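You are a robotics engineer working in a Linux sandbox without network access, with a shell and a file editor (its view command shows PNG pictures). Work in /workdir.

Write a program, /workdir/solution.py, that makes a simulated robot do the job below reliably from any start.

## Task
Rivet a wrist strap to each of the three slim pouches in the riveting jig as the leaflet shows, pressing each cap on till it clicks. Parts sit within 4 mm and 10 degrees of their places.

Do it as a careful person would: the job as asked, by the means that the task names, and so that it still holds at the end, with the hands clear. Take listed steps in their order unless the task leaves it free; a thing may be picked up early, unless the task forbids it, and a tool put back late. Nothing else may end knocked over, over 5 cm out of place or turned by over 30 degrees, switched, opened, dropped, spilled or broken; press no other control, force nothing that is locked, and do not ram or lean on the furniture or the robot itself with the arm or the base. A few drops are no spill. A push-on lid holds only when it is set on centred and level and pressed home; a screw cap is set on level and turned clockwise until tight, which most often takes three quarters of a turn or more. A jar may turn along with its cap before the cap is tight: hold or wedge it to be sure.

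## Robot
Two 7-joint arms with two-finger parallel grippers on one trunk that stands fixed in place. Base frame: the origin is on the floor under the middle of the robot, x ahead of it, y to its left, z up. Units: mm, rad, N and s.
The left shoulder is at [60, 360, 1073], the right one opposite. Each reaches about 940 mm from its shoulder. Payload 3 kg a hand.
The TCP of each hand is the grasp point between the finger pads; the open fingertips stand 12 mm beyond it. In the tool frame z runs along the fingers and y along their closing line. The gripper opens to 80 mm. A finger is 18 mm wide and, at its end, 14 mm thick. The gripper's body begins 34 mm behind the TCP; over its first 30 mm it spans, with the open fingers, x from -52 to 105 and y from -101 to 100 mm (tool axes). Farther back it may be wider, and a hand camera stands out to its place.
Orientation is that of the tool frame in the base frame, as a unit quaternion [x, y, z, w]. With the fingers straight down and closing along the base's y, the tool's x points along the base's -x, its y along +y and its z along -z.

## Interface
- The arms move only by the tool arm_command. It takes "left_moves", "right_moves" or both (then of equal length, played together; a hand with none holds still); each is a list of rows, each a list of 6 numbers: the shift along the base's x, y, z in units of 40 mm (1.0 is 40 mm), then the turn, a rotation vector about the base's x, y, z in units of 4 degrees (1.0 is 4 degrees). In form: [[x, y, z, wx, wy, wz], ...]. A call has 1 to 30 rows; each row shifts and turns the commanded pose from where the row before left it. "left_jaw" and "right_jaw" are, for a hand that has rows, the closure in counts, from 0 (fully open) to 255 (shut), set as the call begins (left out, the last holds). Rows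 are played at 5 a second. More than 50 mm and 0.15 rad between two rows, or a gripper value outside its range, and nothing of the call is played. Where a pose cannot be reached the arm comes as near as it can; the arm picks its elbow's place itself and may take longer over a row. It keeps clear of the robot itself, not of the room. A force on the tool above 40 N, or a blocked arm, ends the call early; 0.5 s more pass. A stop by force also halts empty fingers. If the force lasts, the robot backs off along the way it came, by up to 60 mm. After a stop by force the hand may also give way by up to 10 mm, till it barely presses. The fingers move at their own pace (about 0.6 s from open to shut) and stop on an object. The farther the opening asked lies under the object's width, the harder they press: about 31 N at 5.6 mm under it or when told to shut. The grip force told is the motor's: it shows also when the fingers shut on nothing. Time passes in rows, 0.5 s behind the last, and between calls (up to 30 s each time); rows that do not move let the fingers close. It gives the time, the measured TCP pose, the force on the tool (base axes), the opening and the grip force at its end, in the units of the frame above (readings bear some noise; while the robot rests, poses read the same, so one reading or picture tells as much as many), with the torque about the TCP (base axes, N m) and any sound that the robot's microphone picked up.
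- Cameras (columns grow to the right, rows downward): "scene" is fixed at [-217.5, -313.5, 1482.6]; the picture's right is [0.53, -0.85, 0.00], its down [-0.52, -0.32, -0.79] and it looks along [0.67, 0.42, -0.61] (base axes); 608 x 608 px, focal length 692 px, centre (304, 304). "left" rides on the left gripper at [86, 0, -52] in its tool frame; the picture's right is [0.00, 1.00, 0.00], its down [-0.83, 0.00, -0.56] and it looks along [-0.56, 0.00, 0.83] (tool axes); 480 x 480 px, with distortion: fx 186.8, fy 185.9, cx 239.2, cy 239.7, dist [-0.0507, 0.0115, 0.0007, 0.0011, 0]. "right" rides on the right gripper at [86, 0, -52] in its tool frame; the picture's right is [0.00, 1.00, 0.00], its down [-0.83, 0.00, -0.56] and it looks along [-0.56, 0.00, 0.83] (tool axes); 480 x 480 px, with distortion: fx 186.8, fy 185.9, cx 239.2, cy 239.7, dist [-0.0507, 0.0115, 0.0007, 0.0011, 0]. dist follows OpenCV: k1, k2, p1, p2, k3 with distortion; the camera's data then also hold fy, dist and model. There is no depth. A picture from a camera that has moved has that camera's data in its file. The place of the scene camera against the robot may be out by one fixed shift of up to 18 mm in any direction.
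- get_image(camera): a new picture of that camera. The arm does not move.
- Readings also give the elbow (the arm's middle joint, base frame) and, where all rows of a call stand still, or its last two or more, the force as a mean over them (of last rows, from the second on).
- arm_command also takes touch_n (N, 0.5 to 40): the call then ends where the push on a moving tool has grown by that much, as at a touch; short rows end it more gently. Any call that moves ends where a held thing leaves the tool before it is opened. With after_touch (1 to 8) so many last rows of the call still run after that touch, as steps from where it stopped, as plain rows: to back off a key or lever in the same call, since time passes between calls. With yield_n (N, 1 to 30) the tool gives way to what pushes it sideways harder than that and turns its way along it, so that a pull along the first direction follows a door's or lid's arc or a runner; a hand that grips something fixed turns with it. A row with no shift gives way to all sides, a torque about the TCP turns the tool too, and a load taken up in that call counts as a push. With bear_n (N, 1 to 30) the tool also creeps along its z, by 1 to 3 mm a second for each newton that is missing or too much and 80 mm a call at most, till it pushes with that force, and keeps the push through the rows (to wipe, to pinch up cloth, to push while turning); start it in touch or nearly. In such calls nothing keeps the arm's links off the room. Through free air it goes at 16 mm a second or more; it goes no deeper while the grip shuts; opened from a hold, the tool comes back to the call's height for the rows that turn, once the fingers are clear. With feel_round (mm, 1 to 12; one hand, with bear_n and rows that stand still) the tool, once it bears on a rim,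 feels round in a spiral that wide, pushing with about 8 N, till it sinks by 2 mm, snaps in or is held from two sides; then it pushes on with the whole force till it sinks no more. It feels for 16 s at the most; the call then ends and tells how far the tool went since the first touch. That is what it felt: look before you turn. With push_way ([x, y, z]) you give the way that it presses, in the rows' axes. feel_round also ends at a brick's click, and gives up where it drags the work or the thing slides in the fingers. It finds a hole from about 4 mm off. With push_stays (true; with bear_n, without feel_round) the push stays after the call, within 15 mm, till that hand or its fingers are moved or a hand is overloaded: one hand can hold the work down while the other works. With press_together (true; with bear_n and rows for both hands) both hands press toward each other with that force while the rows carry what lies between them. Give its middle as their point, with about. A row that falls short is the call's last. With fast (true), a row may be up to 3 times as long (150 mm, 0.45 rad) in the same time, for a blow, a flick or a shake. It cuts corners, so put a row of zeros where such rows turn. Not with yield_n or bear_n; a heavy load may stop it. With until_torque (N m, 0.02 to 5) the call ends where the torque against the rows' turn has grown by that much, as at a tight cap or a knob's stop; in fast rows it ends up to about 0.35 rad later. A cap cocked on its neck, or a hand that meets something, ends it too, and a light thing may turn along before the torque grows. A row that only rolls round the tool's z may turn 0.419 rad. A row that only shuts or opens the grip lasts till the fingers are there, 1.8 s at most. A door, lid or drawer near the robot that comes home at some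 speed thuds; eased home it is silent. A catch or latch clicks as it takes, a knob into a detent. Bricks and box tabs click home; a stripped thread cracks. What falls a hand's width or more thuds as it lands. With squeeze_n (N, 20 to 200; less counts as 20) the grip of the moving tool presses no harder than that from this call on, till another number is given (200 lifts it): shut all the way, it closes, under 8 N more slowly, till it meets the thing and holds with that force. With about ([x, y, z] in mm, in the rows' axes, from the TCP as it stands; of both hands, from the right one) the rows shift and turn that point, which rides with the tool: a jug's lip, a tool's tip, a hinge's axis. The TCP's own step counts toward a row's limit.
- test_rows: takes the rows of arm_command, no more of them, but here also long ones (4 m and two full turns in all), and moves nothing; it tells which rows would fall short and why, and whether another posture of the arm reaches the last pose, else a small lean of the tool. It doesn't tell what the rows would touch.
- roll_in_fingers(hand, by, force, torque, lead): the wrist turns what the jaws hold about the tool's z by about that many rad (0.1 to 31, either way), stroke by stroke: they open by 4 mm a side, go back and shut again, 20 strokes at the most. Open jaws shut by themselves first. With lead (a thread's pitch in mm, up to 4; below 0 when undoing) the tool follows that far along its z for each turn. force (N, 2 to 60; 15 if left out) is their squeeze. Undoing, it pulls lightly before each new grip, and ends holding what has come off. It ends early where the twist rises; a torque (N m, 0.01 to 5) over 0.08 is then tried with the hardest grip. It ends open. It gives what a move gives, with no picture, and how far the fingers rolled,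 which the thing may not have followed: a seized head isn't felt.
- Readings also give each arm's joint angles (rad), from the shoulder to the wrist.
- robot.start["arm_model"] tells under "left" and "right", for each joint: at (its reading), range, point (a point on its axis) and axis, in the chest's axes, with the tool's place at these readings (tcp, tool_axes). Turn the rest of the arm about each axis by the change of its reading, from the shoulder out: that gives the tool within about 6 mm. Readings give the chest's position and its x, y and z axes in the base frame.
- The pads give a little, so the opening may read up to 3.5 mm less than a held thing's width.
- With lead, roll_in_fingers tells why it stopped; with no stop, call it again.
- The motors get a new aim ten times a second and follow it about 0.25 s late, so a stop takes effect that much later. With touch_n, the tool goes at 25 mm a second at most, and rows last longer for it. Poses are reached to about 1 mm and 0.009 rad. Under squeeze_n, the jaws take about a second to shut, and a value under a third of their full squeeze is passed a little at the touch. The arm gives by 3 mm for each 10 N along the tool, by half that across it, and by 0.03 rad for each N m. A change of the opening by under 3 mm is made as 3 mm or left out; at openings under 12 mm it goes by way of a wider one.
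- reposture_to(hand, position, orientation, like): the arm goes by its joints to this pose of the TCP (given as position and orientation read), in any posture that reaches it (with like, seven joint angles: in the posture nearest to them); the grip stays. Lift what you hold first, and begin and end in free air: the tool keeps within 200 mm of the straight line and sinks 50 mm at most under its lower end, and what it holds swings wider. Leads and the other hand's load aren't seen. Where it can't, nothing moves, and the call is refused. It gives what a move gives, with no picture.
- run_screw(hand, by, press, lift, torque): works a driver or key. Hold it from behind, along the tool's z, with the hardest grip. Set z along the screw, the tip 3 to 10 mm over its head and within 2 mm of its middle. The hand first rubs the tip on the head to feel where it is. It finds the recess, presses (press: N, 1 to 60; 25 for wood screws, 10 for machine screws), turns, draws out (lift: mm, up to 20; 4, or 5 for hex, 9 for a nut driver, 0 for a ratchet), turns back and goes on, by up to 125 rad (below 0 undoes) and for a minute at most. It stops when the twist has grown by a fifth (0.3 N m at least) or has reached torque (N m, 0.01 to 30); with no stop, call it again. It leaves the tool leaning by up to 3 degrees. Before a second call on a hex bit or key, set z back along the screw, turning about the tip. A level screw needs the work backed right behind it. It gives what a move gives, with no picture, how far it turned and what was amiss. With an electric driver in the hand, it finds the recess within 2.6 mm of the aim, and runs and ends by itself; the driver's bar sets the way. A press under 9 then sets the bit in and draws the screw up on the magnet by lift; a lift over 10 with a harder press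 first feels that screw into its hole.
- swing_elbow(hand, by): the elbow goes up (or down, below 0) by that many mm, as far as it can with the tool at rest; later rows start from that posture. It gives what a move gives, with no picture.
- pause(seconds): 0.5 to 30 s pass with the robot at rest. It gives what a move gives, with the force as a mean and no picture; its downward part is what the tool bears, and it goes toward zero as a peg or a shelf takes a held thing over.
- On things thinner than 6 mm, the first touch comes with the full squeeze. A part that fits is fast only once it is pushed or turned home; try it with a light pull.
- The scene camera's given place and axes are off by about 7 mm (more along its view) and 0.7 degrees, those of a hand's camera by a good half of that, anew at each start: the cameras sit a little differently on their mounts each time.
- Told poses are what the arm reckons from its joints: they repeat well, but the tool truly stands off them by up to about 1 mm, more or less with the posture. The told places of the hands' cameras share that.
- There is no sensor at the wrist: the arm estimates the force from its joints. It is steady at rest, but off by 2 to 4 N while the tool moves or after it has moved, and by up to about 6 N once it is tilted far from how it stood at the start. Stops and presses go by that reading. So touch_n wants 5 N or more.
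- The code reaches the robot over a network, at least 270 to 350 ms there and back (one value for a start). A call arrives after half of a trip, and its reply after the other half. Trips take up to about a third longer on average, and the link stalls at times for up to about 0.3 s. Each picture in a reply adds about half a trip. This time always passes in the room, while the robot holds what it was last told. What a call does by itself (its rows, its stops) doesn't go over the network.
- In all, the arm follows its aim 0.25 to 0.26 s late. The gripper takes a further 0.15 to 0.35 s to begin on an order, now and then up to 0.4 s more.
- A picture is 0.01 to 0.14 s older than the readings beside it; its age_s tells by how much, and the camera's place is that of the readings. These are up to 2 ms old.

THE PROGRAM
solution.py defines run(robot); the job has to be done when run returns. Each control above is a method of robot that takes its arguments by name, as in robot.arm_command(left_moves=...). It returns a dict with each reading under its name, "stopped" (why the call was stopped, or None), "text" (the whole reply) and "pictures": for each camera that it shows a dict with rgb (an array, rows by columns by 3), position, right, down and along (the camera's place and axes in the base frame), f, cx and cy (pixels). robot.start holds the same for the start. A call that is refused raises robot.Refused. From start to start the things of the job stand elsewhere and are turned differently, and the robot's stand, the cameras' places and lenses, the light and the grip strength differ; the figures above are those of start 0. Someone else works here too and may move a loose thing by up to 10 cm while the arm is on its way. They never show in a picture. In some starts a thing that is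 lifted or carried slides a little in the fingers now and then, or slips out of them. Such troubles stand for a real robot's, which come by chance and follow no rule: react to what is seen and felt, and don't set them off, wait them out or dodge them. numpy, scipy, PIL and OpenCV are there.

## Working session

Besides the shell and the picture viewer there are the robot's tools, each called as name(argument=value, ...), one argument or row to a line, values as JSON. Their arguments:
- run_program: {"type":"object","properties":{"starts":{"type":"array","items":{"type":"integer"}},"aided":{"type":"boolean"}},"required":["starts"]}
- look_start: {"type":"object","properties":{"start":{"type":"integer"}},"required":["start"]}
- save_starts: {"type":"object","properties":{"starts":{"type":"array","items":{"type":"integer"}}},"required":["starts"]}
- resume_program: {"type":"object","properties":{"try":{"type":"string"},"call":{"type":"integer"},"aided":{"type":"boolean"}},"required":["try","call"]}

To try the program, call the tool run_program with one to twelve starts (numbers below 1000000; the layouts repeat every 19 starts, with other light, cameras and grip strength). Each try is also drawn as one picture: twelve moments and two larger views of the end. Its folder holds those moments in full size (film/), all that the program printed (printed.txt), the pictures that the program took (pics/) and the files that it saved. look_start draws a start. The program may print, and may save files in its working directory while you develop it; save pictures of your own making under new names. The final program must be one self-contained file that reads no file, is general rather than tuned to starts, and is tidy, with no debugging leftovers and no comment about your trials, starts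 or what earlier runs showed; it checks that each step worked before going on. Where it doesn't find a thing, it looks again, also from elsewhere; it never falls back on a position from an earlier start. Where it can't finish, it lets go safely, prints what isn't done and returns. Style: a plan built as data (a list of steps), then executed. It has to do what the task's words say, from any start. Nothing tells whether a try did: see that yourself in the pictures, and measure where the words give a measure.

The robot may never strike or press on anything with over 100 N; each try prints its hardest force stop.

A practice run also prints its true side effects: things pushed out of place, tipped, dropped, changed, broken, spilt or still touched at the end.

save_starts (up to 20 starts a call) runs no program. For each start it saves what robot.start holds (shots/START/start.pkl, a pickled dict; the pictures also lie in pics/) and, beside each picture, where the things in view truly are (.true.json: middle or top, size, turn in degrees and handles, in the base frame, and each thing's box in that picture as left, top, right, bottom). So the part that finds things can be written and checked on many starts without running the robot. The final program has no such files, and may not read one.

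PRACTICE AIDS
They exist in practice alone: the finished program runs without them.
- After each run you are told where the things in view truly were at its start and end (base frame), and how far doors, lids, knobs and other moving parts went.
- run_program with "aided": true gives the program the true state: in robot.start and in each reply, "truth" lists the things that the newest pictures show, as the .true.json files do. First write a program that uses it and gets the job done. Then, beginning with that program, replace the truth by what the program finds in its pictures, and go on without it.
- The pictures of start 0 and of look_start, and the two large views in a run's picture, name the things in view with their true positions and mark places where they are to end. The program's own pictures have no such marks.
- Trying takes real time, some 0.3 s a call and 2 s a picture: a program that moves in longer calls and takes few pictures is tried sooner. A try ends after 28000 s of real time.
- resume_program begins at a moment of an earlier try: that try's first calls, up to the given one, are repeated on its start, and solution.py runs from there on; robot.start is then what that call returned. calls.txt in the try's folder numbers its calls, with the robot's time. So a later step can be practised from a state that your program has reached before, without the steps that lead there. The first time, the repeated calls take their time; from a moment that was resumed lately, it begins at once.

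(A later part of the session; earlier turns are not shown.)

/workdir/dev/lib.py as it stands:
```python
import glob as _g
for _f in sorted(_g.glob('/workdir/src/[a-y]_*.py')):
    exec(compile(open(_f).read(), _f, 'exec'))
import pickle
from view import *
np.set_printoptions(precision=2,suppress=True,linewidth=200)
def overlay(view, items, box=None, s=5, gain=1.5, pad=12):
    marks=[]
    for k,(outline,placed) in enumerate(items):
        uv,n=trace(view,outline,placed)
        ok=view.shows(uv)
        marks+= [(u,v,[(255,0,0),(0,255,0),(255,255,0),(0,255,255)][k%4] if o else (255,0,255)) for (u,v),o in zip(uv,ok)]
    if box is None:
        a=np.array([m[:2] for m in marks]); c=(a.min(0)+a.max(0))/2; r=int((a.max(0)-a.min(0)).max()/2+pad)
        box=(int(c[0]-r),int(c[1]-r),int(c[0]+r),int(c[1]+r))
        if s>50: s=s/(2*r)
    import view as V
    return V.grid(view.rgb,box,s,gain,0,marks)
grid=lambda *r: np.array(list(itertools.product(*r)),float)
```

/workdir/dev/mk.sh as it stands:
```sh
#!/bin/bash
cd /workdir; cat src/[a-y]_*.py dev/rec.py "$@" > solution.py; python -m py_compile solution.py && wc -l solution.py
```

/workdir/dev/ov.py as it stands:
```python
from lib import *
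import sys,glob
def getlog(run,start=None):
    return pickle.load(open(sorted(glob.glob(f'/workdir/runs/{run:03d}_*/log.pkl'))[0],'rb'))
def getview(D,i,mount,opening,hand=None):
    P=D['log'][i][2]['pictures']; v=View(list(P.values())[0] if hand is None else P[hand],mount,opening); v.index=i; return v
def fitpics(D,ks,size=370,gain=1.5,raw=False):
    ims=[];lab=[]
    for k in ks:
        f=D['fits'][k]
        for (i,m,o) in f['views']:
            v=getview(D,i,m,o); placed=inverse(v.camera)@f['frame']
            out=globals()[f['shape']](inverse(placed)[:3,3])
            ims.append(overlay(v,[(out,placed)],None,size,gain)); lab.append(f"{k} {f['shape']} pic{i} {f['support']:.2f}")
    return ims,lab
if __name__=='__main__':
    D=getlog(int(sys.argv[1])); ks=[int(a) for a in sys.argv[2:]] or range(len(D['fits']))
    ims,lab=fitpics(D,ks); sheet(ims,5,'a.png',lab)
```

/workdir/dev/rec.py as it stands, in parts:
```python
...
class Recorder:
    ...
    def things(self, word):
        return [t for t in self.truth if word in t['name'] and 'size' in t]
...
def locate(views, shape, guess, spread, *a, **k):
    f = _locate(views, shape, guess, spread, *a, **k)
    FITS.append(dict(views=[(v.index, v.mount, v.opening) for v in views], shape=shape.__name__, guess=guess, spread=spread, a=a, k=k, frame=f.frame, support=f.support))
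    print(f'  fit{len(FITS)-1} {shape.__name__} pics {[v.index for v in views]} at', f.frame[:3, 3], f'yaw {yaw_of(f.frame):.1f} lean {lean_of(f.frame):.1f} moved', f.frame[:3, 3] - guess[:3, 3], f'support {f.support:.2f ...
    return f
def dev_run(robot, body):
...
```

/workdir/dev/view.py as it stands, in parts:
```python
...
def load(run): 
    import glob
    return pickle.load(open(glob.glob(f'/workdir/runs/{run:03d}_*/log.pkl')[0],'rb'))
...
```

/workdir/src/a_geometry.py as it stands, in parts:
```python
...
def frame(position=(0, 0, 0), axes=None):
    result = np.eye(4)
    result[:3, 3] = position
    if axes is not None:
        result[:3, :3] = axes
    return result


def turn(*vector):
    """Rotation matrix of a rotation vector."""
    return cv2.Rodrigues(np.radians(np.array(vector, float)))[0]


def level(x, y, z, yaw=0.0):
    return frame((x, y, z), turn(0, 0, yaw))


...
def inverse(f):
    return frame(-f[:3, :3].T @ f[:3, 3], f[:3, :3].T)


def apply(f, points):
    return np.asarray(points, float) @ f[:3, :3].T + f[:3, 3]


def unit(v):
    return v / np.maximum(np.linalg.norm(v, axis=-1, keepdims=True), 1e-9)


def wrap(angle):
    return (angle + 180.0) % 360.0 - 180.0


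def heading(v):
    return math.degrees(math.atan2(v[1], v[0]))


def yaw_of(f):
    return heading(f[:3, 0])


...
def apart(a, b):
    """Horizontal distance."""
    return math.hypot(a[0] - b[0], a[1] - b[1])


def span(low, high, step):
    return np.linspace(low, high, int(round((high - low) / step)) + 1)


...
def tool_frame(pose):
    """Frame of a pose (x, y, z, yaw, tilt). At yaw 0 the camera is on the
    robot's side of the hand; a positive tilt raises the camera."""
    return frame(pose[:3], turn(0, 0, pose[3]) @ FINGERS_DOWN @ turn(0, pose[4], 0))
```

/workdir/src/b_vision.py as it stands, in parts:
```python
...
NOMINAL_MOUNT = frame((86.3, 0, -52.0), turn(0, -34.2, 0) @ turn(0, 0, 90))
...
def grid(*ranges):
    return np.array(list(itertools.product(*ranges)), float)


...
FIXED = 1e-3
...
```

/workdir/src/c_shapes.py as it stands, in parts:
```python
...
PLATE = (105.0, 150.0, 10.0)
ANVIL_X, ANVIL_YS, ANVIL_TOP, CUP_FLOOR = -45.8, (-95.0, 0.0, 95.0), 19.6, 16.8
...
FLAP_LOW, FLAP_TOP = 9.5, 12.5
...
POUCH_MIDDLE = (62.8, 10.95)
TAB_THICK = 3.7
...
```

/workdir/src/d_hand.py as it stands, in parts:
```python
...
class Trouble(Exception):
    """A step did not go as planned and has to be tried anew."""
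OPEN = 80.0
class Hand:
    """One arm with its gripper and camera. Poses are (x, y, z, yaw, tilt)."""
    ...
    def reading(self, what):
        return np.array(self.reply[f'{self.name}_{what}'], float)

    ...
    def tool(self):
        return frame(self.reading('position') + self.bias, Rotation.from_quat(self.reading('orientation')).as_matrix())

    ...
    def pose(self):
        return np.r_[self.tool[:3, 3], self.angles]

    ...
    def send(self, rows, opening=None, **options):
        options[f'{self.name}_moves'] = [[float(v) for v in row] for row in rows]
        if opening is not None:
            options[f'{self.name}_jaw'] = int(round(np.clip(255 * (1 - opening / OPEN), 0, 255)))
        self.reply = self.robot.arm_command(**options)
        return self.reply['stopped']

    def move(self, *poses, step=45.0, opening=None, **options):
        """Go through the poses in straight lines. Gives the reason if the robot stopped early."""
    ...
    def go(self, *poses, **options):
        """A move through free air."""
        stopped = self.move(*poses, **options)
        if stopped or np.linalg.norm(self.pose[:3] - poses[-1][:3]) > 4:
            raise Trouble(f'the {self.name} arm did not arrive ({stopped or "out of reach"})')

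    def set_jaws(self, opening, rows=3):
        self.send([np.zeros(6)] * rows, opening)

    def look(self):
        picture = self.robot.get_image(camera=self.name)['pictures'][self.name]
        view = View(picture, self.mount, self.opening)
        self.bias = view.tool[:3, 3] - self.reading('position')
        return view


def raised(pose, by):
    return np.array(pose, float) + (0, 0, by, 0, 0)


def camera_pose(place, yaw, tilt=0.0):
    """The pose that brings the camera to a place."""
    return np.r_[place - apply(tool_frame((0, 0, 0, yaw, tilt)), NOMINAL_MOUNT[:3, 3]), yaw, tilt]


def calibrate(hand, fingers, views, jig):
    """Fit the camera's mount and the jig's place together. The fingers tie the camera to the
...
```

run_program(
  starts=[0],
  aided=true,
)

```text
start 0: the program ran to its end; ended at 127 s after 66 calls; force stops 0; side effects: none; picture: runs/008_start0/film.png
truly, at the start (base frame, mm): rivet post middle [289.0, 116.0, 747.0], turned -100.0 degrees; slim pouch middle [453.0, 487.0, 751.0], turned -175.0 degrees; short strap tab middle [346.0, 9.0, 763.0], turned -176.0 degrees; rivet post middle [592.0, -124.0, 747.0], turned 124.0 degrees; slim pouch middle [522.0, 589.0, 751.0], turned 176.0 degrees; short strap tab middle [350.0, -41.0, 763.0], turned -176.0 degrees; rivet post middle [498.0, -48.0, 756.0], turned -77.0 degrees; slim pouch middle [391.0, 734.0, 751.0], turned 57.0 degrees; short strap tab middle [353.0, -91.0, 763.0], turned -176.0 degrees; rivet cap middle [465.0, 17.0, 763.0], turned -86.0 degrees; rivet cap middle [468.0, -33.0, 763.0], turned -86.0 degrees; rivet cap middle [471.0, -83.0, 763.0], turned -86.0 degrees; strap leaflet middle [634.0, 265.0, 888.0], turned -90.0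 degrees; riveting jig middle [465.0, 265.0, 754.0], turned -90.0 degrees; rivet board middle [406.0, -37.0, 751.0], turned -86.0 degrees; short wrist strap middle [264.0, -97.0, 750.0]
truly, at the end (base frame, mm): rivet post middle [419.0, 265.0, 764.0], turned -99.0 degrees; slim pouch middle [453.0, 487.0, 751.0], turned -175.0 degrees; short strap tab middle [346.0, 9.0, 763.0], turned -176.0 degrees; rivet post middle [592.0, -124.0, 747.0], turned 124.0 degrees; slim pouch middle [522.0, 589.0, 751.0], turned 176.0 degrees; short strap tab middle [350.0, -41.0, 763.0], turned -176.0 degrees; rivet post middle [498.0, -48.0, 756.0], turned -77.0 degrees; slim pouch middle [391.0, 734.0, 751.0], turned 57.0 degrees; short strap tab middle [353.0, -91.0, 763.0], turned -176.0 degrees; rivet cap middle [465.0, 17.0, 763.0], turned -86.0 degrees; rivet cap middle [468.0, -33.0, 763.0], turned -86.0 degrees; rivet cap middle [471.0, -83.0, 763.0], turned -86.0 degrees; riveting jig middle [465.0, 265.0, 754.0], turned -90.0 degrees; strap leaflet middle [634.0, 265.0, 888.0], turned -90.0 degrees; rivet board middle [406.0, -37.0, 751.0], turned -86.0 degrees; short wrist strap middle [258.0, 3.0, 749.0]
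r is held from two sides; the commanded pose is now the measured one {'the left tool went since ': '[-0.2, -0.8, 0.0]'}
TRY 0 1.0 above [0.24 1.25 0.49] end [ 0.28 -0.28 -3.19] [0.5 0.2 0.1] d in row 3 (left hand): it sank and bears again, or is held from two sides; the commanded pose is now the measured one
   truth [([420.0, 265.0, 764.0], -99.0, 1), ([592.0, -124.0, 747.0], 124.0, 0), ([498.0, -48.0, 756.0], -77.0, 0)]
  fit7 head_shape pics [57] at [419.81 264.82 756.29] yaw 1.7 lean 0.0 moved [-0.16  0.02  0.  ] support 0.93
held [ 4.65  0.14 15.97]
  #58 t=104.5 l [426.1, 263.2, 775.5] F [1.2, 0.4, 2.2] w 3.4   
  #59 t=113.1 l [425.1, 264.7, 771.5] F [0.9, 0.3, 2.0] w 3.4 {'bear_n': 8, 'feel_round': 3} stopped in row 3 (left hand): it sank and bears again, or is held from two sides; the commanded pose is now the measured one {'the left tool went since ': '[-1.3, 1.6, -2.8]'}
TRY 1.5 -1.5 above [ 1.44 -1.88  0.86] end [ 0.4  -0.42 -3.13] [0.9 0.3 2. ] d in row 3 (left hand): it sank and bears again, or is held from two sides; the commanded pose is now the measured one
   truth [([420.0, 265.0, 764.0], -98.0, 0), ([592.0, -124.0, 747.0], 124.0, 0), ([498.0, -48.0, 756.0], -77.0, 0)]
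  fit8 head_shape pics [60] at [419.81 264.91 756.12] yaw 2.7 lean 0.1 moved [-0.15 -0.02  0.  ] support 0.93
held [ 4.65  0.1  15.97]
  #61 t=115.5 l [424.4, 264.8, 775.6] F [0.3, 0.4, 1.3] w 3.4   
  #62 t=122.4 l [424.6, 265.7, 771.7] F [1.8, -0.3, 2.0] w 3.4 {'bear_n': 8, 'feel_round': 3} stopped in row 3 (left hand): it sank and bears again, or is held from two sides; the commanded pose is now the measured one {'the left tool went since ': '[-0.5, 0.5, 0.1]'}
TRY 0 0 above [-0.39 -0.15  1.  ] end [ 0.03  0.65 -2.97] [ 1.8 -0.3  2. ] d in row 3 (left hand): it sank and bears again, or is held from two sides; the commanded pose is now the measured one
   truth [([419.0, 265.0, 764.0], -99.0, 1), ([592.0, -124.0, 747.0], 124.0, 0), ([498.0, -48.0, 756.0], -77.0, 0)]
  fit9 head_shape pics [63] at [419.77 265.46 756.11] yaw 2.3 lean 0.8 moved [-0.03 -0.12  0.  ] support 0.93
held [ 4.53 -0.   15.97]
  #64 t=124.8 l [424.6, 265.7, 771.7] F [1.1, 0.1, 1.2] w 20.3 {'left_jaw': 191}  
  #65 t=126.2 l [424.9, 266.0, 796.4] F [0.8, -0.3, -0.3] w 20.3   
   truth [([419.0, 265.0, 764.0], -99.0, 0), ([592.0, -124.0, 747.0], 124.0, 0), ([498.0, -48.0, 756.0], -77.0, 0)]
  fit10 post_shape pics [66] at [418.87 265.45 756.43] yaw -0.0 lean 0.0 moved [-0.78  0.29 -0.  ] support 0.86
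```

```bash
cd /workdir; cut -c1-330 runs/008_start0/printed.txt | tail -n +8
```

```text
  #10 t=14.8 l [293.8, 116.6, 780.9] F [1.7, 0.6, 1.4] w 19.8   
  #11 t=16.2 l [293.8, 116.0, 755.2] F [-0.1, 0.5, 1.1] w 19.8   
  fit1 post_shape pics [12] at [289.03 116.06 739.63] yaw -0.0 lean 0.0 moved [ 1.1  -0.37  0.  ] support 0.81
  #13 t=18.8 l [293.9, 116.0, 755.4] F [-0.1, 0.5, 1.1] w 3.4 {'left_jaw': 255}  
  fit2 head_shape pics [14] at [288.99 115.78 739.63] yaw -0.0 lean 0.0 moved [-0.05 -0.28 -0.  ] support 0.89
held [ 4.5   0.12 15.97] [ 4.54 -0.16 15.97]
  #15 t=22.4 l [423.3, 265.0, 788.8] F [0.7, 0.0, 1.4] w 3.4   
  fit3 anvil_shape pics [16] at [419.65 265.15 759.23] yaw -0.0 lean 0.0 moved [ 0.62 -0.27  0.  ] support 0.86
  fit4 head_shape pics [16] at [418.04 264.7  773.41] yaw 0.3 lean 0.2 moved [-0.15 -0.25  0.  ] support 0.82
held [ 4.64 -0.13 15.97]
same cmd [423.3 265.  788.8] err [ 0.1 -0.2 -0.7] [   0. 1000.   -1.    0.] [ 105.  225.  112. 2772. -162.  148.  374.]
same cmd [423.3 265.  788.8] err [-0.1 -0.3 -0.2] [   0. 1000.   -1.    0.] [ 105.  222.  112. 2772. -161.  150.  374.]
same cmd [423.3 265.  788.8] err [-0.2 -0.4  0.1] [   0. 1000.   -1.    0.] [ 103.  222.  113. 2772. -161.  150.  374.]
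same cmd [423.3 265.  788.8] err [-0.3 -0.4  0. ] [   0. 1000.   -1.    0.] [ 105.  222.  113. 2772. -161.  150.  374.]
same+still cmd [423.3 265.  788.8] err [-0.4 -0.3 -0.1] [   0. 1000.   -1.    0.] [ 105.  222.  113. 2773. -161.  150.  374.]
same+still cmd [423.3 265.  788.8] err [-0.3 -0.3 -0.1] [   0. 1000.   -1.    0.] [ 103.  222.  113. 2772. -161.  150.  374.]
same+still cmd [423.3 265.  788.8] err [-0.3 -0.4  0.2] [   0. 1000.   -1.    0.] [ 103.  222.  113. 2773. -161.  150.  374.]
same+still cmd [423.3 265.  788.8] err [-0.2 -0.3 -0.1] [   0. 1000.   -1.    0.] [ 103.  223.  113. 2772. -162.  150.  374.]
x.3 cmd [423.6 265.  788.8] err [ 0.   0.1 -0.6] [   0. 1000.   -1.    0.] [ 103.  225.  112. 2770. -162.  150.  374.]
x.3 cmd [423.9 265.  788.8] err [-0.2 -0.1 -0.3] [   0. 1000.   -1.    0.] [ 103.  223.  113. 2770. -162.  150.  374.]
x.3 cmd [424.2 265.  788.8] err [-0.4 -0.2  0.1] [   0. 1000.   -1.    0.] [ 101.  222.  113. 2770. -161.  152.  374.]
x.3 cmd [424.5 265.  788.8] err [ 0.3 -0.2 -0.4] [   0. 1000.   -1.    0.] [ 101.  225.  113. 2768. -162.  152.  372.]
x.3 cmd [424.8 265.  788.8] err [ 0.1 -0.2  0. ] [   0. 1000.   -1.    0.] [  58.  227.  147. 2766. -206.  155.  405.]
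y.3 cmd [424.8 265.3 788.8] err [ 0.2 -0.3 -0.2] [   0. 1000.   -1.    0.] [  58.  227.  147. 2765. -208.  155.  405.]
y.3 cmd [424.8 265.6 788.8] err [-0.5  0.1 -0.1] [   0. 1000.   -1.    0.] [  56.  227.  145. 2768. -208.  154.  403.]
y.3 cmd [424.8 265.9 788.8] err [-0.5 -0.3 -0.5] [   0. 1000.   -1.    0.] [  58.  227.  145. 2766. -209.  152.  405.]
y.3 cmd [424.8 266.2 788.8] err [-0.1 -0.4 -0.1] [   0. 1000.   -1.    0.] [  56.  227.  145. 2766. -208.  154.  403.]
y.3 cmd [424.8 266.5 788.8] err [-0.4 -0.3 -0.4] [   0. 1000.   -1.    0.] [  56.  227.  145. 2768. -208.  154.  403.]
x-.3 big cmd [424.5 266.5 788.8] err [-0.3 -0.  -0.3] [   0. 1000.   -1.    0.] [  51.  225.  148. 2768. -213.  154.  405.]
x-.3 big cmd [424.2 266.5 788.8] err [-0.4  0.1 -0.3] [   0. 1000.   -1.    0.] [  45.  225.  152. 2770. -218.  152.  408.]
x-.3 big cmd [423.9 266.5 788.8] err [-0.1  0.3 -0.4] [   0. 1000.   -1.    0.] [  42.  227.  154. 2770. -223.  152.  412.]
x-.3 big cmd [423.6 266.5 788.8] err [-0.6 -0.3 -0.5] [   0. 1000.   -1.    0.] [  38.  227.  157. 2772. -229.  150.  419.]
x-.3 big cmd [423.3 266.5 788.8] err [-0.8 -0.  -0.2] [   0. 1000.   -1.    0.] [  31.  223.  162. 2773. -234.  152.  421.]
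y-.3 slow cmd [423.3 266.2 788.8] err [ 0.  -0.4 -0.3] [   0. 1000.   -1.    0.] [  33.  225.  162. 2770. -234.  152.  422.]
y-.3 slow cmd [423.3 265.9 788.8] err [ 0.4 -0.1  0.2] [   0. 1000.   -1.    0.] [  33.  225.  164. 2768. -232.  154.  422.]
y-.3 slow cmd [423.3 265.6 788.8] err [-0.4 -0.3 -0.5] [   0. 1000.   -1.    0.] [ -10.  229.  195. 2768. -281.  155.  459.]
y-.3 slow cmd [423.3 265.3 788.8] err [-0.5  0.1  0. ] [   0. 1000.   -1.    0.] [ -12.  227.  197. 2768. -279.  157.  457.]
y-.3 slow cmd [423.3 265.  788.8] err [ 0.4 -0.2  0. ] [   0. 1000.   -1.    0.] [  -9.  229.  197. 2766. -281.  157.  459.]
down cmd [423.3 265.  786.8] err [ 0.3 -0.2 -0.7] [   0. 1000.   -1.    0.] [   0.  237.  187. 2765. -290.  150.  466.]
down cmd [423.3 265.  784.8] err [ 0.  -0.2 -0.6] [   0. 1000.   -1.    0.] [   5.  246.  178. 2761. -297.  145.  473.]
down cmd [423.3 265.  782.8] err [-0.1  0.3 -0.4] [   0. 1000.   -1.    0.] [  10.  251.  171. 2761. -302.  140.  476.]
down cmd [423.3 265.  780.8] err [ 0.  -0.1 -0.2] [   0. 1000.   -1.    0.] [  17.  258.  162. 2758. -309.  134.  482.]
  #49 t=80.8 l [425.5, 265.2, 776.1] F [-0.4, -0.5, 1.3] w 3.4   
  #50 t=85.7 l [424.5, 265.5, 771.5] F [1.0, -1.3, 1.6] w 3.4 {'bear_n': 8, 'feel_round': 3} stopped in row 3 (left hand): it sank and bears again, or is held from two sides; the commanded pose is now the measured one {'the left tool went since ': '[-1.0, 0.4, 0.1]'}
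TRY 1.0 0 above [ 0.74 -0.05  1.49] end [-0.16  0.2  -3.14] [ 1.  -1.3  1.6] d in row 3 (left hand): it sank and bears again, or is held from two sides; the commanded pose is now the measured one
   truth [([419.0, 265.0, 764.0], -100.0, 1), ([592.0, -124.0, 747.0], 124.0, 0), ([498.0, -48.0, 756.0], -77.0, 0)]
  fit5 head_shape pics [51] at [419.75 265.49 755.83] yaw 0.1 lean 0.7 moved [-0.04 -0.06 -0.  ] support 1.00
held [ 4.54  0.06 15.97]
  #52 t=88.1 l [423.6, 265.5, 775.5] F [0.5, -0.6, 1.9] w 3.4   
  #53 t=93.5 l [425.9, 264.9, 771.7] F [0.0, -1.0, 1.1] w 3.4 {'bear_n': 8, 'feel_round': 3} stopped in row 3 (left hand): it sank and bears again, or is held from two sides; the commanded pose is now the measured one {'the left tool went since ': '[1.1, -0.2, -0.1]'}
TRY -1.0 0 above [-0.78  0.37  0.61] end [ 1.43 -0.23 -3.16] [ 0.  -1.   1.1] 
stopped in row 3 (left hand): it sank and bears again, or is held from two sides; the commanded pose is now the measured one
   truth [([420.0, 265.0, 764.0], -100.0, 0), ([592.0, -124.0, 747.0], 124.0, 0), ([498.0, -48.0, 756.0], -77.0, 0)]
  fit6 head_shape pics [54] at [420.81 265.18 756.01] yaw 0.4 lean 0.2 moved [-0.08  0.03 -0.  ] support 1.00
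held [ 4.58  0.15 15.97]
  #55 t=95.8 l [424.9, 266.2, 775.4] F [0.2, -0.4, 2.2] w 3.4   
  #56 t=102.0 l [425.0, 264.7, 771.7] F [0.5, 0.2, 0.1] w 3.4 {'bear_n': 8, 'feel_round': 3} stopped in row 3 (left hand): it sank and bears again, or is held from two sides; the commanded pose is now the measured one {'the left tool went since ': '[-0.2, -0.8, 0.0]'}
TRY 0 1.0 above [0.24 1.25 0.49] end [ 0.28 -0.28 -3.19] [0.5 0.2 0.1] d in row 3 (left hand): it sank and bears again, or is held from two sides; the commanded pose is now the measured one
   truth [([420.0, 265.0, 764.0], -99.0, 1), ([592.0, -124.0, 747.0], 124.0, 0), ([498.0, -48.0, 756.0], -77.0, 0)]
  fit7 head_shape pics [57] at [419.81 264.82 756.29] yaw 1.7 lean 0.0 moved [-0.16  0.02  0.  ] support 0.93
held [ 4.65  0.14 15.97]
  #58 t=104.5 l [426.1, 263.2, 775.5] F [1.2, 0.4, 2.2] w 3.4   
  #59 t=113.1 l [425.1, 264.7, 771.5] F [0.9, 0.3, 2.0] w 3.4 {'bear_n': 8, 'feel_round': 3} stopped in row 3 (left hand): it sank and bears again, or is held from two sides; the commanded pose is now the measured one {'the left tool went since ': '[-1.3, 1.6, -2.8]'}
TRY 1.5 -1.5 above [ 1.44 -1.88  0.86] end [ 0.4  -0.42 -3.13] [0.9 0.3 2. ] d in row 3 (left hand): it sank and bears again, or is held from two sides; the commanded pose is now the measured one
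   truth [([420.0, 265.0, 764.0], -98.0, 0), ([592.0, -124.0, 747.0], 124.0, 0), ([498.0, -48.0, 756.0], -77.0, 0)]
  fit8 head_shape pics [60] at [419.81 264.91 756.12] yaw 2.7 lean 0.1 moved [-0.15 -0.02  0.  ] support 0.93
held [ 4.65  0.1  15.97]
  #61 t=115.5 l [424.4, 264.8, 775.6] F [0.3, 0.4, 1.3] w 3.4   
  #62 t=122.4 l [424.6, 265.7, 771.7] F [1.8, -0.3, 2.0] w 3.4 {'bear_n': 8, 'feel_round': 3} stopped in row 3 (left hand): it sank and bears again, or is held from two sides; the commanded pose is now the measured one {'the left tool went since ': '[-0.5, 0.5, 0.1]'}
TRY 0 0 above [-0.39 -0.15  1.  ] end [ 0.03  0.65 -2.97] [ 1.8 -0.3  2. ] d in row 3 (left hand): it sank and bears again, or is held from two sides; the commanded pose is now the measured one
   truth [([419.0, 265.0, 764.0], -99.0, 1), ([592.0, -124.0, 747.0], 124.0, 0), ([498.0, -48.0, 756.0], -77.0, 0)]
  fit9 head_shape pics [63] at [419.77 265.46 756.11] yaw 2.3 lean 0.8 moved [-0.03 -0.12  0.  ] support 0.93
held [ 4.53 -0.   15.97]
  #64 t=124.8 l [424.6, 265.7, 771.7] F [1.1, 0.1, 1.2] w 20.3 {'left_jaw': 191}  
  #65 t=126.2 l [424.9, 266.0, 796.4] F [0.8, -0.3, -0.3] w 20.3   
   truth [([419.0, 265.0, 764.0], -99.0, 0), ([592.0, -124.0, 747.0], 124.0, 0), ([498.0, -48.0, 756.0], -77.0, 0)]
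  fit10 post_shape pics [66] at [418.87 265.45 756.43] yaw -0.0 lean 0.0 moved [-0.78  0.29 -0.  ] support 0.86
```

```bash
cd /workdir/dev; python - <<'E'
from ov import *
D=getlog(8); f=D['fits'][3]; M=f['views'][0][1]
J=level(464.9,265.3,739.8)
for i in (3,5,7,16,51,54,57,60,63,66):
    v=getview(D,i,M,3.4 if 10<i<66 else 20 if i>10 else 80); rd=D['log'][i-1][2]
    g=locate([v],jig_shape,J,(1,1,1,FIXED,FIXED,FIXED))
    print(i,'bias',v.tool[:3,3]-rd['left_position'],'jig',g.frame[:3,3],'jig by reading',g.frame[:3,3]-v.tool[:3,3]+rd['left_position'],round(g.support,2),rd['left_position'])
print(D['log'][50][2]['text'][-700:])
E
```

```text
3 bias [-0.44  0.11 -0.66] jig [464.83 265.24 739.36] jig by reading [465.27 265.13 740.02] 0.8 [466.0, 264.7, 888.6]
5 bias [0.34 0.73 0.28] jig [464.88 265.52 739.56] jig by reading [464.53 264.79 739.28] 0.68 [465.9, 269.4, 787.1]
7 bias [-0.69 -0.05  0.22] jig [464.68 265.2  740.17] jig by reading [465.37 265.25 739.95] 0.69 [430.0, 251.6, 798.8]
16 bias [-0.61 -0.19  0.58] jig [464.37 264.98 740.23] jig by reading [464.99 265.17 739.65] 0.69 [423.3, 265.0, 788.8]
51 bias [-0.32 -0.02  0.33] jig [464.44 264.84 739.91] jig by reading [464.77 264.86 739.58] 0.64 [424.5, 265.5, 771.5]
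54 bias [-0.51  0.17  0.28] jig [464.61 264.98 740.1 ] jig by reading [465.13 264.81 739.82] 0.68 [425.9, 264.9, 771.7]
57 bias [-0.48  0.07  0.54] jig [464.36 264.89 740.36] jig by reading [464.84 264.82 739.82] 0.63 [425.0, 264.7, 771.7]
60 bias [-0.58  0.24  0.57] jig [464.33 265.05 740.24] jig by reading [464.91 264.81 739.67] 0.62 [425.1, 264.7, 771.5]
63 bias [-0.45 -0.02  0.42] jig [464.48 264.95 740.17] jig by reading [464.93 264.96 739.75] 0.64 [424.6, 265.7, 771.7]
66 bias [-0.65 -0.11  0.43] jig [464.49 265.01 740.1 ] jig by reading [465.14 265.12 739.67] 0.62 [424.9, 266.0, 796.4]
2.0, 1352.0]
right_position: [430.4, -479.3, 999.7]
right_orientation: [0.0, 1.0, 0.0, 0.0]
right_force: [-0.4, 0.2, 0.5]
right_mean force: [-1.13, -0.07, 1.27]
right_moment: [-0.04, -0.2, 0.01]
right_gripper_width: 80.1
right_grip_force: 0.0
right_joint angles: [-0.086, -0.396, -0.229, 2.672, -0.117, 0.857, -0.222]
right_elbow: [10.9, -375.2, 1396.0]
left joints allow a turn about the tool's z of: [4.712, -2.618]
the left tool went since the first touch: [-1.0, 0.4, 0.1]
chest position: [0.1, 0.0, 1072.9]
chest axes: [[1.0, 0.0, 0.0], [0.0, 1.0, 0.0], [0.0, 0.0, 1.0]]
stopped in row 3 (left hand): it sank and bears again, or is held from two sides; the commanded pose is now the measured one
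```

```bash
cd /workdir/dev; python - <<'E'
import pickle,numpy as np
np.set_printoptions(precision=2,suppress=True,linewidth=200)
e=pickle.load(open('../shots/0/start.pkl','rb'))
m=e['arm_model']; print(type(m), m.keys())
for h in ('left',):
    print(m[h] if not isinstance(m[h],dict) else '\n'.join(f'{k}: {v}' if not isinstance(v,list) else k+':\n'+'\n'.join(map(str,v)) for k,v in m[h].items()))
print([j['range'] for j in m['right']['joints']] if 'joints' in m['right'] else '')
E
```

```text
<class 'dict'> dict_keys(['left', 'right'])
at:
0.09303
-0.37071
0.13788
2.51537
0.05986
0.99484
0.18902
range:
[-2.86234, 2.86234]
[-1.72788, 1.72788]
[-2.86234, 2.86234]
[0.10472, 3.03687]
[-2.86234, 2.86234]
[-0.57596, 3.12414]
[-3.64774, 2.07694]
point:
[60.0, 360.0, 0.0]
[60.0, 360.0, 0.0]
[-54.0, 370.6, 294.5]
[20.8, 352.3, 324.1]
[380.2, 278.5, 184.0]
[380.2, 278.5, 184.0]
[466.6, 261.9, 76.9]
axis:
[0.0, 0.0, -1.0]
[0.0928, 0.9957, 0.0]
[0.3607, -0.0336, -0.9321]
[0.2195, 0.9744, 0.0498]
[-0.8236, 0.1577, 0.5448]
[0.1878, 0.9822, -0.0004]
[0.0004, 0.0003, 1.0]
slides:
False
False
False
False
False
False
False
tcp:
466.6
261.9
-23.1
tool_axes:
[-1.0, -0.0002, 0.0004]
[-0.0002, 1.0, -0.0003]
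[-0.0004, -0.0003, -1.0]
```

```bash
cd /workdir; cat > src/e_room.py <<'E'


# ---------------------------------------------------------------- keeping clear

Box = namedtuple('Box', 'frame low high')

LEAFLET = Box(frame((111, 0, 0), turn(0, 21.3, 0)), (0, -212, -20), (130, 212, 320))
WALL = Box(np.eye(4), (230, -2000, -100), (900, 2000, 2000))
HAND_POINTS = np.vstack([
    grid((-32, 32), span(-101, 101, 17), (-34, -65, -100)),
    grid((-52,), span(-50, 50, 20), (-34, -57, -80)),
    [(x, y, z) for x, z in ((99, -42), (106, -52), (112, -66), (90, -83), (72, -58), (55, -70)) for y in (-16, 0, 16)],
])
WRIST = 207.0


def finger_points(opening):
    one = np.vstack([grid(span(-9, 9, 4.5), (0, 4.8, 9.5, 14.3), (12, 8, 3, -3)),
                     grid((-10.5, 0, 10.5), (8, 19), (-9,)), grid((-10.5, 0, 10.5), (12, 27), (-19,)),
                     grid((-10.5, 0, 10.5), (14, 34), (-28,))]) + (0, opening / 2, 0)
    return np.vstack([one, one * (1, -1, 1)])


def wrist_centre(hand, tool):
    """Where the forearm ends, and the axis of the joint there."""
    flange = apply(tool, (0, 0, -WRIST))
    back = hand.shoulder - flange
    back[2] = 0.0
    axis = unit(np.cross(tool[:3, 2], back))
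    return flange + 88 * np.cross(axis, tool[:3, 2]), axis


def gap(points, boxes, radii=0.0):
    """Least distance of points or balls from the boxes; below zero inside."""
    least = math.inf
    for box in boxes:
        local = apply(inverse(box.frame), points)
        out = np.maximum(np.array(box.low) - local, local - np.array(box.high))
        distance = np.linalg.norm(np.maximum(out, 0), axis=-1) + np.minimum(out.max(-1), 0)
        least = min(least, float(np.min(distance - radii)))
    return least


def room_gap(hand, pose, jig, load=()):
    """How far hand, wrist and load keep from the leaflet and the wall behind the jig."""
    tool = tool_frame(pose)
    boxes = [Box(jig @ box.frame, box.low, box.high) for box in (LEAFLET, WALL)]
    centre, axis = wrist_centre(hand, tool)
    balls = np.vstack([apply(tool, grid((0,), (0,), (-130, -170, -210, -245))), centre + np.outer((-72, 0, 72), axis)])
    points = np.vstack([HAND_POINTS, finger_points(OPEN)[::7], np.reshape(load, (-1, 3))])
    return min(gap(apply(tool, points), boxes), gap(balls, boxes, np.array([48] * 4 + [56] * 3)))


def reaches(hand, pose):
    """Whether the arm takes this pose with room to spare in its elbow and wrist."""
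    centre, _ = wrist_centre(hand, tool_frame(pose))
    twist = (pose[3] - heading(centre - hand.shoulder)) * hand.side
    return 200 < np.linalg.norm(centre - hand.shoulder) < 695 and -203 < twist < 113


def travel(hand, goal, jig, height=75.0, load=(), **options):
    """Rise, cross over the things on the table and come down on the goal,
    drawing back from the leaflet on the way where that is needed."""
    start, goal = hand.pose, np.array(goal, float)
    floor = jig[2, 3] + height
    first, last = (np.r_[pose[:2], max(pose[2], floor), pose[3:]] for pose in (start, goal))
    needed = min(15.0, *(room_gap(hand, pose, jig, load) - 1 for pose in (first, last)))
    for limit in (math.inf, 60, 20, -20, -60, -110):
        way = [first] + [np.r_[min(pose[0], jig[0, 3] + limit), pose[1:]] for pose in (first, last)] + [last]
        if all(room_gap(hand, a + (b - a) * share, jig, load) >= needed
               for a, b in zip(way, way[1:]) for share in np.linspace(0, 1, 2 + int(np.linalg.norm(b - a) / 12))):
            way = [start] + way + [goal]
            hand.go(*([b for a, b in zip(way, way[1:]) if np.linalg.norm(b - a) > 0.01] or [goal]), **options)
            return
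    raise Trouble('no clear way past the leaflet')
E
cat > dev/xc.py <<'E'
def cal(hand, jig):
    views = []
    for p, yaw, tilt in (((-85, 0, 200), 0, 0), ((-60, -30, 120), 30, 15), ((-110, 30, 110), -30, 0)):
        hand.go(camera_pose(apply(jig, p), yaw, tilt)); views.append(hand.look())
    f = calibrate(hand, views, views, jig)
    m = inverse(NOMINAL_MOUNT) @ hand.mount
    print('cal', f.frame[:3, 3], yaw_of(f.frame), f.support, m[:3, 3], Rotation.from_matrix(m[:3, :3]).as_rotvec(degrees=True), 'bias', hand.bias)
    return f.frame
def show(r, word):
    print('   truth', [(t['centre'], t['yaw'], t['tilt']) for t in r.things(word)])
def nearest(r, word, c):
    return min(r.things(word), key=lambda t: apart(t['centre'], c))
XY = (1.5, 1.5, FIXED, FIXED, FIXED, FIXED)
XYA = (1.5, 1.5, FIXED, FIXED, FIXED, 3)
def run(robot): dev_run(robot, body)
E
cat > dev/x3.py <<'E'
def body(r):
    L, R = Hand(r, 'left'), Hand(r, 'right')
    j = r.things('jig')[0]['centre']; jig = level(j[0], j[1], 740)
    R.go((430, -520, 1000, 0, 0))
    jig = cal(L, jig); T = jig[2, 3]
    a = apply(jig, (ANVIL_X, 0, ANVIL_TOP))
    def pose_for(p, held, yaw=0):
        return np.r_[np.array(p) - tool_frame((0, 0, 0, yaw, 0))[:3, :3] @ held[:3, 3], yaw, 0]
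    # post
    c = (289, 116)
    grip = np.array([c[0] + 5, c[1], T + 16, 0, 0])
    travel(L, raised(grip, 22), jig, opening=20); v = L.look()
    p = locate([v], post_shape, level(c[0], c[1], T), XY, 4).frame
    grip[:2] = p[0, 3] + 5, p[1, 3]
    L.go(grip, step=10); L.set_jaws(0, 4); held = inverse(L.tool) @ p
    travel(L, pose_for(a + (0, 0, 14), held), jig, 57, step=25); v = L.look()
    a = locate([v], anvil_shape, level(*a), XY).frame[:3, 3]
    held = inverse(v.tool) @ locate([v], head_shape, v.tool @ held, XY).frame
    L.go(pose_for(a + (0, 0, 1), held), step=5)
    L.send([np.zeros(6)] * 3, bear_n=8, feel_round=3); print('end', apply(L.tool, held[:3, 3]) - a)
    L.set_jaws(20); L.go(raised(L.pose, 22), step=10); v = L.look(); show(r, 'post')
    post = locate([v], post_shape, level(a[0], a[1], T + CUP_FLOOR), XY).frame
    # pouch
    c = (453, 487)
    for k in range(3):
        t = nearest(r, 'pouch', c); c = t['centre']
        p = level(*c[:2], T, wrap(t['yaw'] + 180)) @ level(-POUCH_MIDDLE[0], -POUCH_MIDDLE[1], 0)
        grip = np.r_[apply(p, (55, POUCH_MIDDLE[1], 15)), yaw_of(p), 0]
        travel(L, raised(grip, 35), jig, opening=76); v = L.look()
        if apart(nearest(r, 'pouch', c)['centre'], c) < 3: break
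    p = locate([v], pouch_shape, p, XYA, 4).frame
    grip = np.r_[apply(p, (55, POUCH_MIDDLE[1], 15)), yaw_of(p), 0]
    L.go(grip, step=12); L.set_jaws(0, 5); v = L.look()
    held = inverse(v.tool) @ locate([v], flap_shape, p, (2, 2, 1, 1, 1, 3)).frame
    goal = post[:3, 3].copy(); goal[2] = T + PLATE[2]
    travel(L, pose_for(goal + (0, 0, 26), held), jig, 65, step=25); v = L.look()
    held = inverse(v.tool) @ locate([v], flap_shape, v.tool @ held, (2, 2, 1, 1, 1, 3)).frame
    print('held', held[:3, 3]); show(r, 'pouch')
    yaw = L.pose[3] - yaw_of(L.tool @ held)
    L.go(pose_for(goal + (0, 0, 15), held, yaw), step=5); v = L.look()
    held = inverse(v.tool) @ locate([v], flap_shape, v.tool @ held, (2, 2, 1, 1, 1, 3)).frame
    L.move(pose_for(goal + (0, 0, -3), held, yaw), step=1.5, touch_n=6); print('end', apply(L.tool, held[:3, 3]) - goal)
    v = L.look(); locate([v], flap_shape, v.tool @ held, (2, 2, 1, 1, 1, 3))
    L.set_jaws(70); L.go(raised(L.pose, 35), step=10); v = L.look(); show(r, 'pouch'); show(r, 'post')
    pouch = locate([v], pouch_shape, level(*goal), XYA).frame
    # tab
    c = (346, 9)
    t = nearest(r, 'tab', c); c = t['centre']
    p = level(*c[:2], T + 21, wrap(t['yaw'] + 180)) @ level(22.5, 0, 0)
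    travel(L, camera_pose(apply(p, (-20, 0, 95)), yaw_of(p)), jig, opening=32); v0 = L.look()
    p = locate([v0], tab_shape, p, XYA, 4).frame
    grip = np.r_[apply(p, (-1, 0, 12.3)), yaw_of(p), 0]
    travel(L, raised(grip, 15), jig); v1 = L.look()
    locate([v1], tab_shape, p, XYA)
    p = locate([v0, v1], tab_shape, p, (1, 1, 1, 1, 1, 2)).frame
    L.go(grip, step=6); L.set_jaws(0, 4); v = L.look()
    held = inverse(v.tool) @ locate([v], tab_shape, p, XYA).frame; print('held', held[:3, 3])
    goal = pouch[:3, 3] + (0, 0, FLAP_TOP)
    L.go(raised(L.pose, 20), step=8); v = L.look(); show(r, 'tab')
    locate([v], tab_shape, v.tool @ held, (1, 1, 1, FIXED, 5, 2))
    travel(L, pose_for(goal + (0, 0, 25), held), jig, 85, step=25); v = L.look(); show(r, 'tab'); r.get_image(camera='scene')
    locate([v], tab_shape, v.tool @ held, (1, 1, 1, FIXED, 5, 2))
    L.go(pose_for(goal + (0, 0, 11), held), step=5); v = L.look()
    L.send([np.zeros(6)] * 3, bear_n=8, feel_round=3); print('end', apply(L.tool, held[:3, 3]) - goal)
    v = L.look(); show(r, 'tab')
    L.set_jaws(34); L.go(raised(L.pose, 25), step=10); v = L.look(); show(r, 'tab'); show(r, 'post')
    locate([v], tab_shape, level(*goal), XYA)
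    travel(L, camera_pose(goal + (-20, 0, 95), 0), jig); v = L.look()
    tab = locate([v], tab_shape, level(*goal), XYA).frame
    # cap
    t = nearest(r, 'cap', (465, 17)); c = t['centre']
    p = level(*c[:2], T + 19)
    travel(L, camera_pose(apply(p, (-20, 0, 95)), 0), jig, opening=26); v0 = L.look()
    p = locate([v0], cap_shape, p, XY, 4).frame
    grip = np.r_[apply(p, (0, 0, 13)), 0, 0]
    travel(L, raised(grip, 20), jig); v1 = L.look()
    locate([v1], cap_shape, p, XY)
    L.go(grip, step=6); L.look(); L.set_jaws(0, 4); v = L.look(); held = inverse(v.tool) @ p
    locate([v], cap_shape, p, XY)
    L.go(raised(L.pose, 20), step=5); L.look()
    goal = tab[:3, 3] + (0, 0, TAB_THICK)
    travel(L, pose_for(goal + (0, 0, 22), held), jig, 65, step=25); v = L.look(); show(r, 'cap')
    locate([v], cap_shape, v.tool @ held, XY)
    L.go(pose_for(goal + (0, 0, 7), held), step=5); v = L.look()
    L.move(pose_for(goal + (0, 0, -3), held), step=1, touch_n=6); print('touch', apply(L.tool, held[:3, 3]) - goal)
    v = L.look(); show(r, 'cap')
    for k in range(12):
        L.send([(0, 0, -1 / 40, 0, 0, 0), np.zeros(6), np.zeros(6)]); print('press', apply(L.tool, held[:3, 3]) - goal, L.reading('mean force'))
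        if L.reading('force')[2] > 30: break
    v = L.look(); show(r, 'cap')
    L.go(raised(L.pose, 0.01), step=5) 
    L.set_jaws(26); L.move(raised(L.pose, 30), step=5); L.look()
    for w in ('post', 'pouch', 'tab', 'cap'): show(r, w)
    travel(L, camera_pose(goal + (-20, 0, 95), 0), jig); v = L.look()
E
dev/mk.sh dev/xc.py dev/x3.py
```

```text
787 solution.py
```

run_program(
  starts=[0],
  aided=true,
)

```text
start 0: the program ran to its end; ended at 147 s after 90 calls; force stops 1, the hardest at 40 N; side effects: none; picture: runs/009_start0/film.png
truly, at the start (base frame, mm): rivet post middle [289.0, 116.0, 747.0], turned -100.0 degrees; slim pouch middle [453.0, 487.0, 751.0], turned -175.0 degrees; short strap tab middle [346.0, 9.0, 763.0], turned -176.0 degrees; rivet post middle [592.0, -124.0, 747.0], turned 124.0 degrees; slim pouch middle [522.0, 589.0, 751.0], turned 176.0 degrees; short strap tab middle [350.0, -41.0, 763.0], turned -176.0 degrees; rivet post middle [498.0, -48.0, 756.0], turned -77.0 degrees; slim pouch middle [391.0, 734.0, 751.0], turned 57.0 degrees; short strap tab middle [353.0, -91.0, 763.0], turned -176.0 degrees; rivet cap middle [465.0, 17.0, 763.0], turned -86.0 degrees; rivet cap middle [468.0, -33.0, 763.0], turned -86.0 degrees; rivet cap middle [471.0, -83.0, 763.0], turned -86.0 degrees; strap leaflet middle [634.0, 265.0, 888.0], turned -90.0 degrees; riveting jig middle [465.0, 265.0, 754.0], turned -90.0 degrees; rivet board middle [406.0, -37.0, 751.0], turned -86.0 degrees; short wrist strap middle [264.0, -97.0, 750.0]
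truly, at the end (base frame, mm): slim pouch middle [482.0, 275.0, 761.0], turned 180.0 degrees; short strap tab middle [398.0, 265.0, 765.0], turned 178.0 degrees; rivet post middle [592.0, -124.0, 747.0], turned 124.0 degrees; slim pouch middle [522.0, 589.0, 751.0], turned 176.0 degrees; short strap tab middle [350.0, -41.0, 763.0], turned -176.0 degrees; rivet post middle [498.0, -48.0, 756.0], turned -77.0 degrees; slim pouch middle [391.0, 734.0, 751.0], turned 57.0 degrees; short strap tab middle [353.0, -91.0, 763.0], turned -176.0 degrees; rivet cap middle [420.0, 264.0, 772.0], turned -78.0 degrees; rivet cap middle [468.0, -33.0, 763.0], turned -86.0 degrees; rivet cap middle [471.0, -83.0, 763.0], turned -86.0 degrees; riveting jig middle [465.0, 265.0, 754.0], turned -90.0 degrees; strap leaflet middle [634.0, 265.0, 888.0], turned -90.0 degrees; short wrist strap middle [309.0, 269.0, 752.0]; rivet board middle [406.0, -37.0, 751.0], turned -86.0 degrees; short wrist strap middle [261.0, -47.0, 749.0]
 row's line, as far along as th 
touch [0.05 0.39 1.62]
   truth [([420.0, 264.0, 771.0], -84.0, 1), ([468.0, -33.0, 763.0], -86.0, 0), ([471.0, -83.0, 763.0], -86.0, 0)]
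  #72 t=122.0 l [420.3, 263.7, 780.0] F [1.6, -0.4, 3.8] w 11.7   
press [0.36 0.41 1.41] [ 1.48 -0.42  3.78]
  #73 t=123.5 l [420.3, 263.5, 779.8] F [0.4, -0.7, 6.6] w 11.7   
press [0.36 0.21 1.21] [ 0.82 -0.3   6.28]
  #74 t=124.9 l [420.3, 263.7, 779.7] F [1.9, -1.3, 9.1] w 11.7   
press [0.39 0.41 1.11] [ 0.86 -0.85  9.27]
  #75 t=126.3 l [421.0, 263.6, 779.6] F [0.3, -0.2, 11.7] w 11.7   
press [1.09 0.31 1.01] [ 0.09 -0.4  11.75]
  #76 t=127.8 l [421.0, 263.7, 779.5] F [0.9, -0.9, 14.2] w 11.7   
press [1.12 0.41 0.91] [ 0.87 -0.92 14.14]
  #77 t=129.3 l [420.9, 264.3, 778.4] F [1.2, -0.8, 14.7] w 11.7   
press [ 1.02  1.01 -0.19] [ 1.16 -0.7  14.86]
  #78 t=130.7 l [420.9, 264.3, 778.3] F [0.6, -0.5, 17.0] w 11.7   
press [ 1.02  1.01 -0.29] [ 0.56 -0.51 17.19]
  #79 t=132.2 l [420.9, 264.3, 778.3] F [-0.1, -0.3, 20.0] w 11.7   
press [ 1.02  1.01 -0.29] [-0.14 -0.22 20.08]
  #80 t=133.7 l [421.0, 264.3, 778.2] F [-0.8, 0.1, 23.1] w 11.7   
press [ 1.12  1.01 -0.39] [-0.78  0.05 22.83]
  #81 t=135.1 l [421.1, 264.3, 778.1] F [-1.4, 0.4, 25.8] w 11.7   
press [ 1.22  1.01 -0.49] [-1.5   0.27 25.86]
  #82 t=136.6 l [421.1, 264.3, 778.1] F [-2.1, 0.6, 28.7] w 11.7   
press [ 1.22  1.01 -0.49] [-2.18  0.51 28.67]
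  #83 t=138.1 l [421.1, 264.2, 778.1] F [-2.1, 0.4, 28.7] w 11.7   
press [ 1.22  0.91 -0.49] [-2.1   0.48 28.69]
   truth [([421.0, 264.0, 771.0], -79.0, 1), ([468.0, -33.0, 763.0], -86.0, 0), ([471.0, -83.0, 763.0], -86.0, 0)]
  #85 t=139.6 l [421.2, 264.2, 778.1] F [-1.9, 0.5, 28.6] w 11.7   
  #86 t=142.4 l [420.9, 264.5, 778.9] F [0.2, -0.3, 0.0] w 25.7 {'left_jaw': 172}  
  #87 t=143.7 l [419.8, 263.5, 774.7] F [1.6, -0.2, 1.9] w 25.7  stopped in row 3 (left hand): the force on the tool passed its limit at 40 N (the readings are from after the stop); the commanded pose is now the mea 
   truth [([592.0, -124.0, 747.0], 124.0, 0), ([498.0, -48.0, 756.0], -77.0, 0)]
   truth [([482.0, 275.0, 761.0], 180.0, 0), ([522.0, 589.0, 751.0], 176.0, 0), ([391.0, 734.0, 751.0], 57.0, 0)]
   truth [([398.0, 265.0, 765.0], 178.0, 0), ([350.0, -41.0, 763.0], -176.0, 0), ([353.0, -91.0, 763.0], -176.0, 0)]
   truth [([420.0, 264.0, 772.0], -78.0, 0), ([468.0, -33.0, 763.0], -86.0, 0), ([471.0, -83.0, 763.0], -86.0, 0)]
  #89 t=145.9 l [486.4, 264.7, 808.3] F [-0.8, 0.0, 1.0] w 25.7
```

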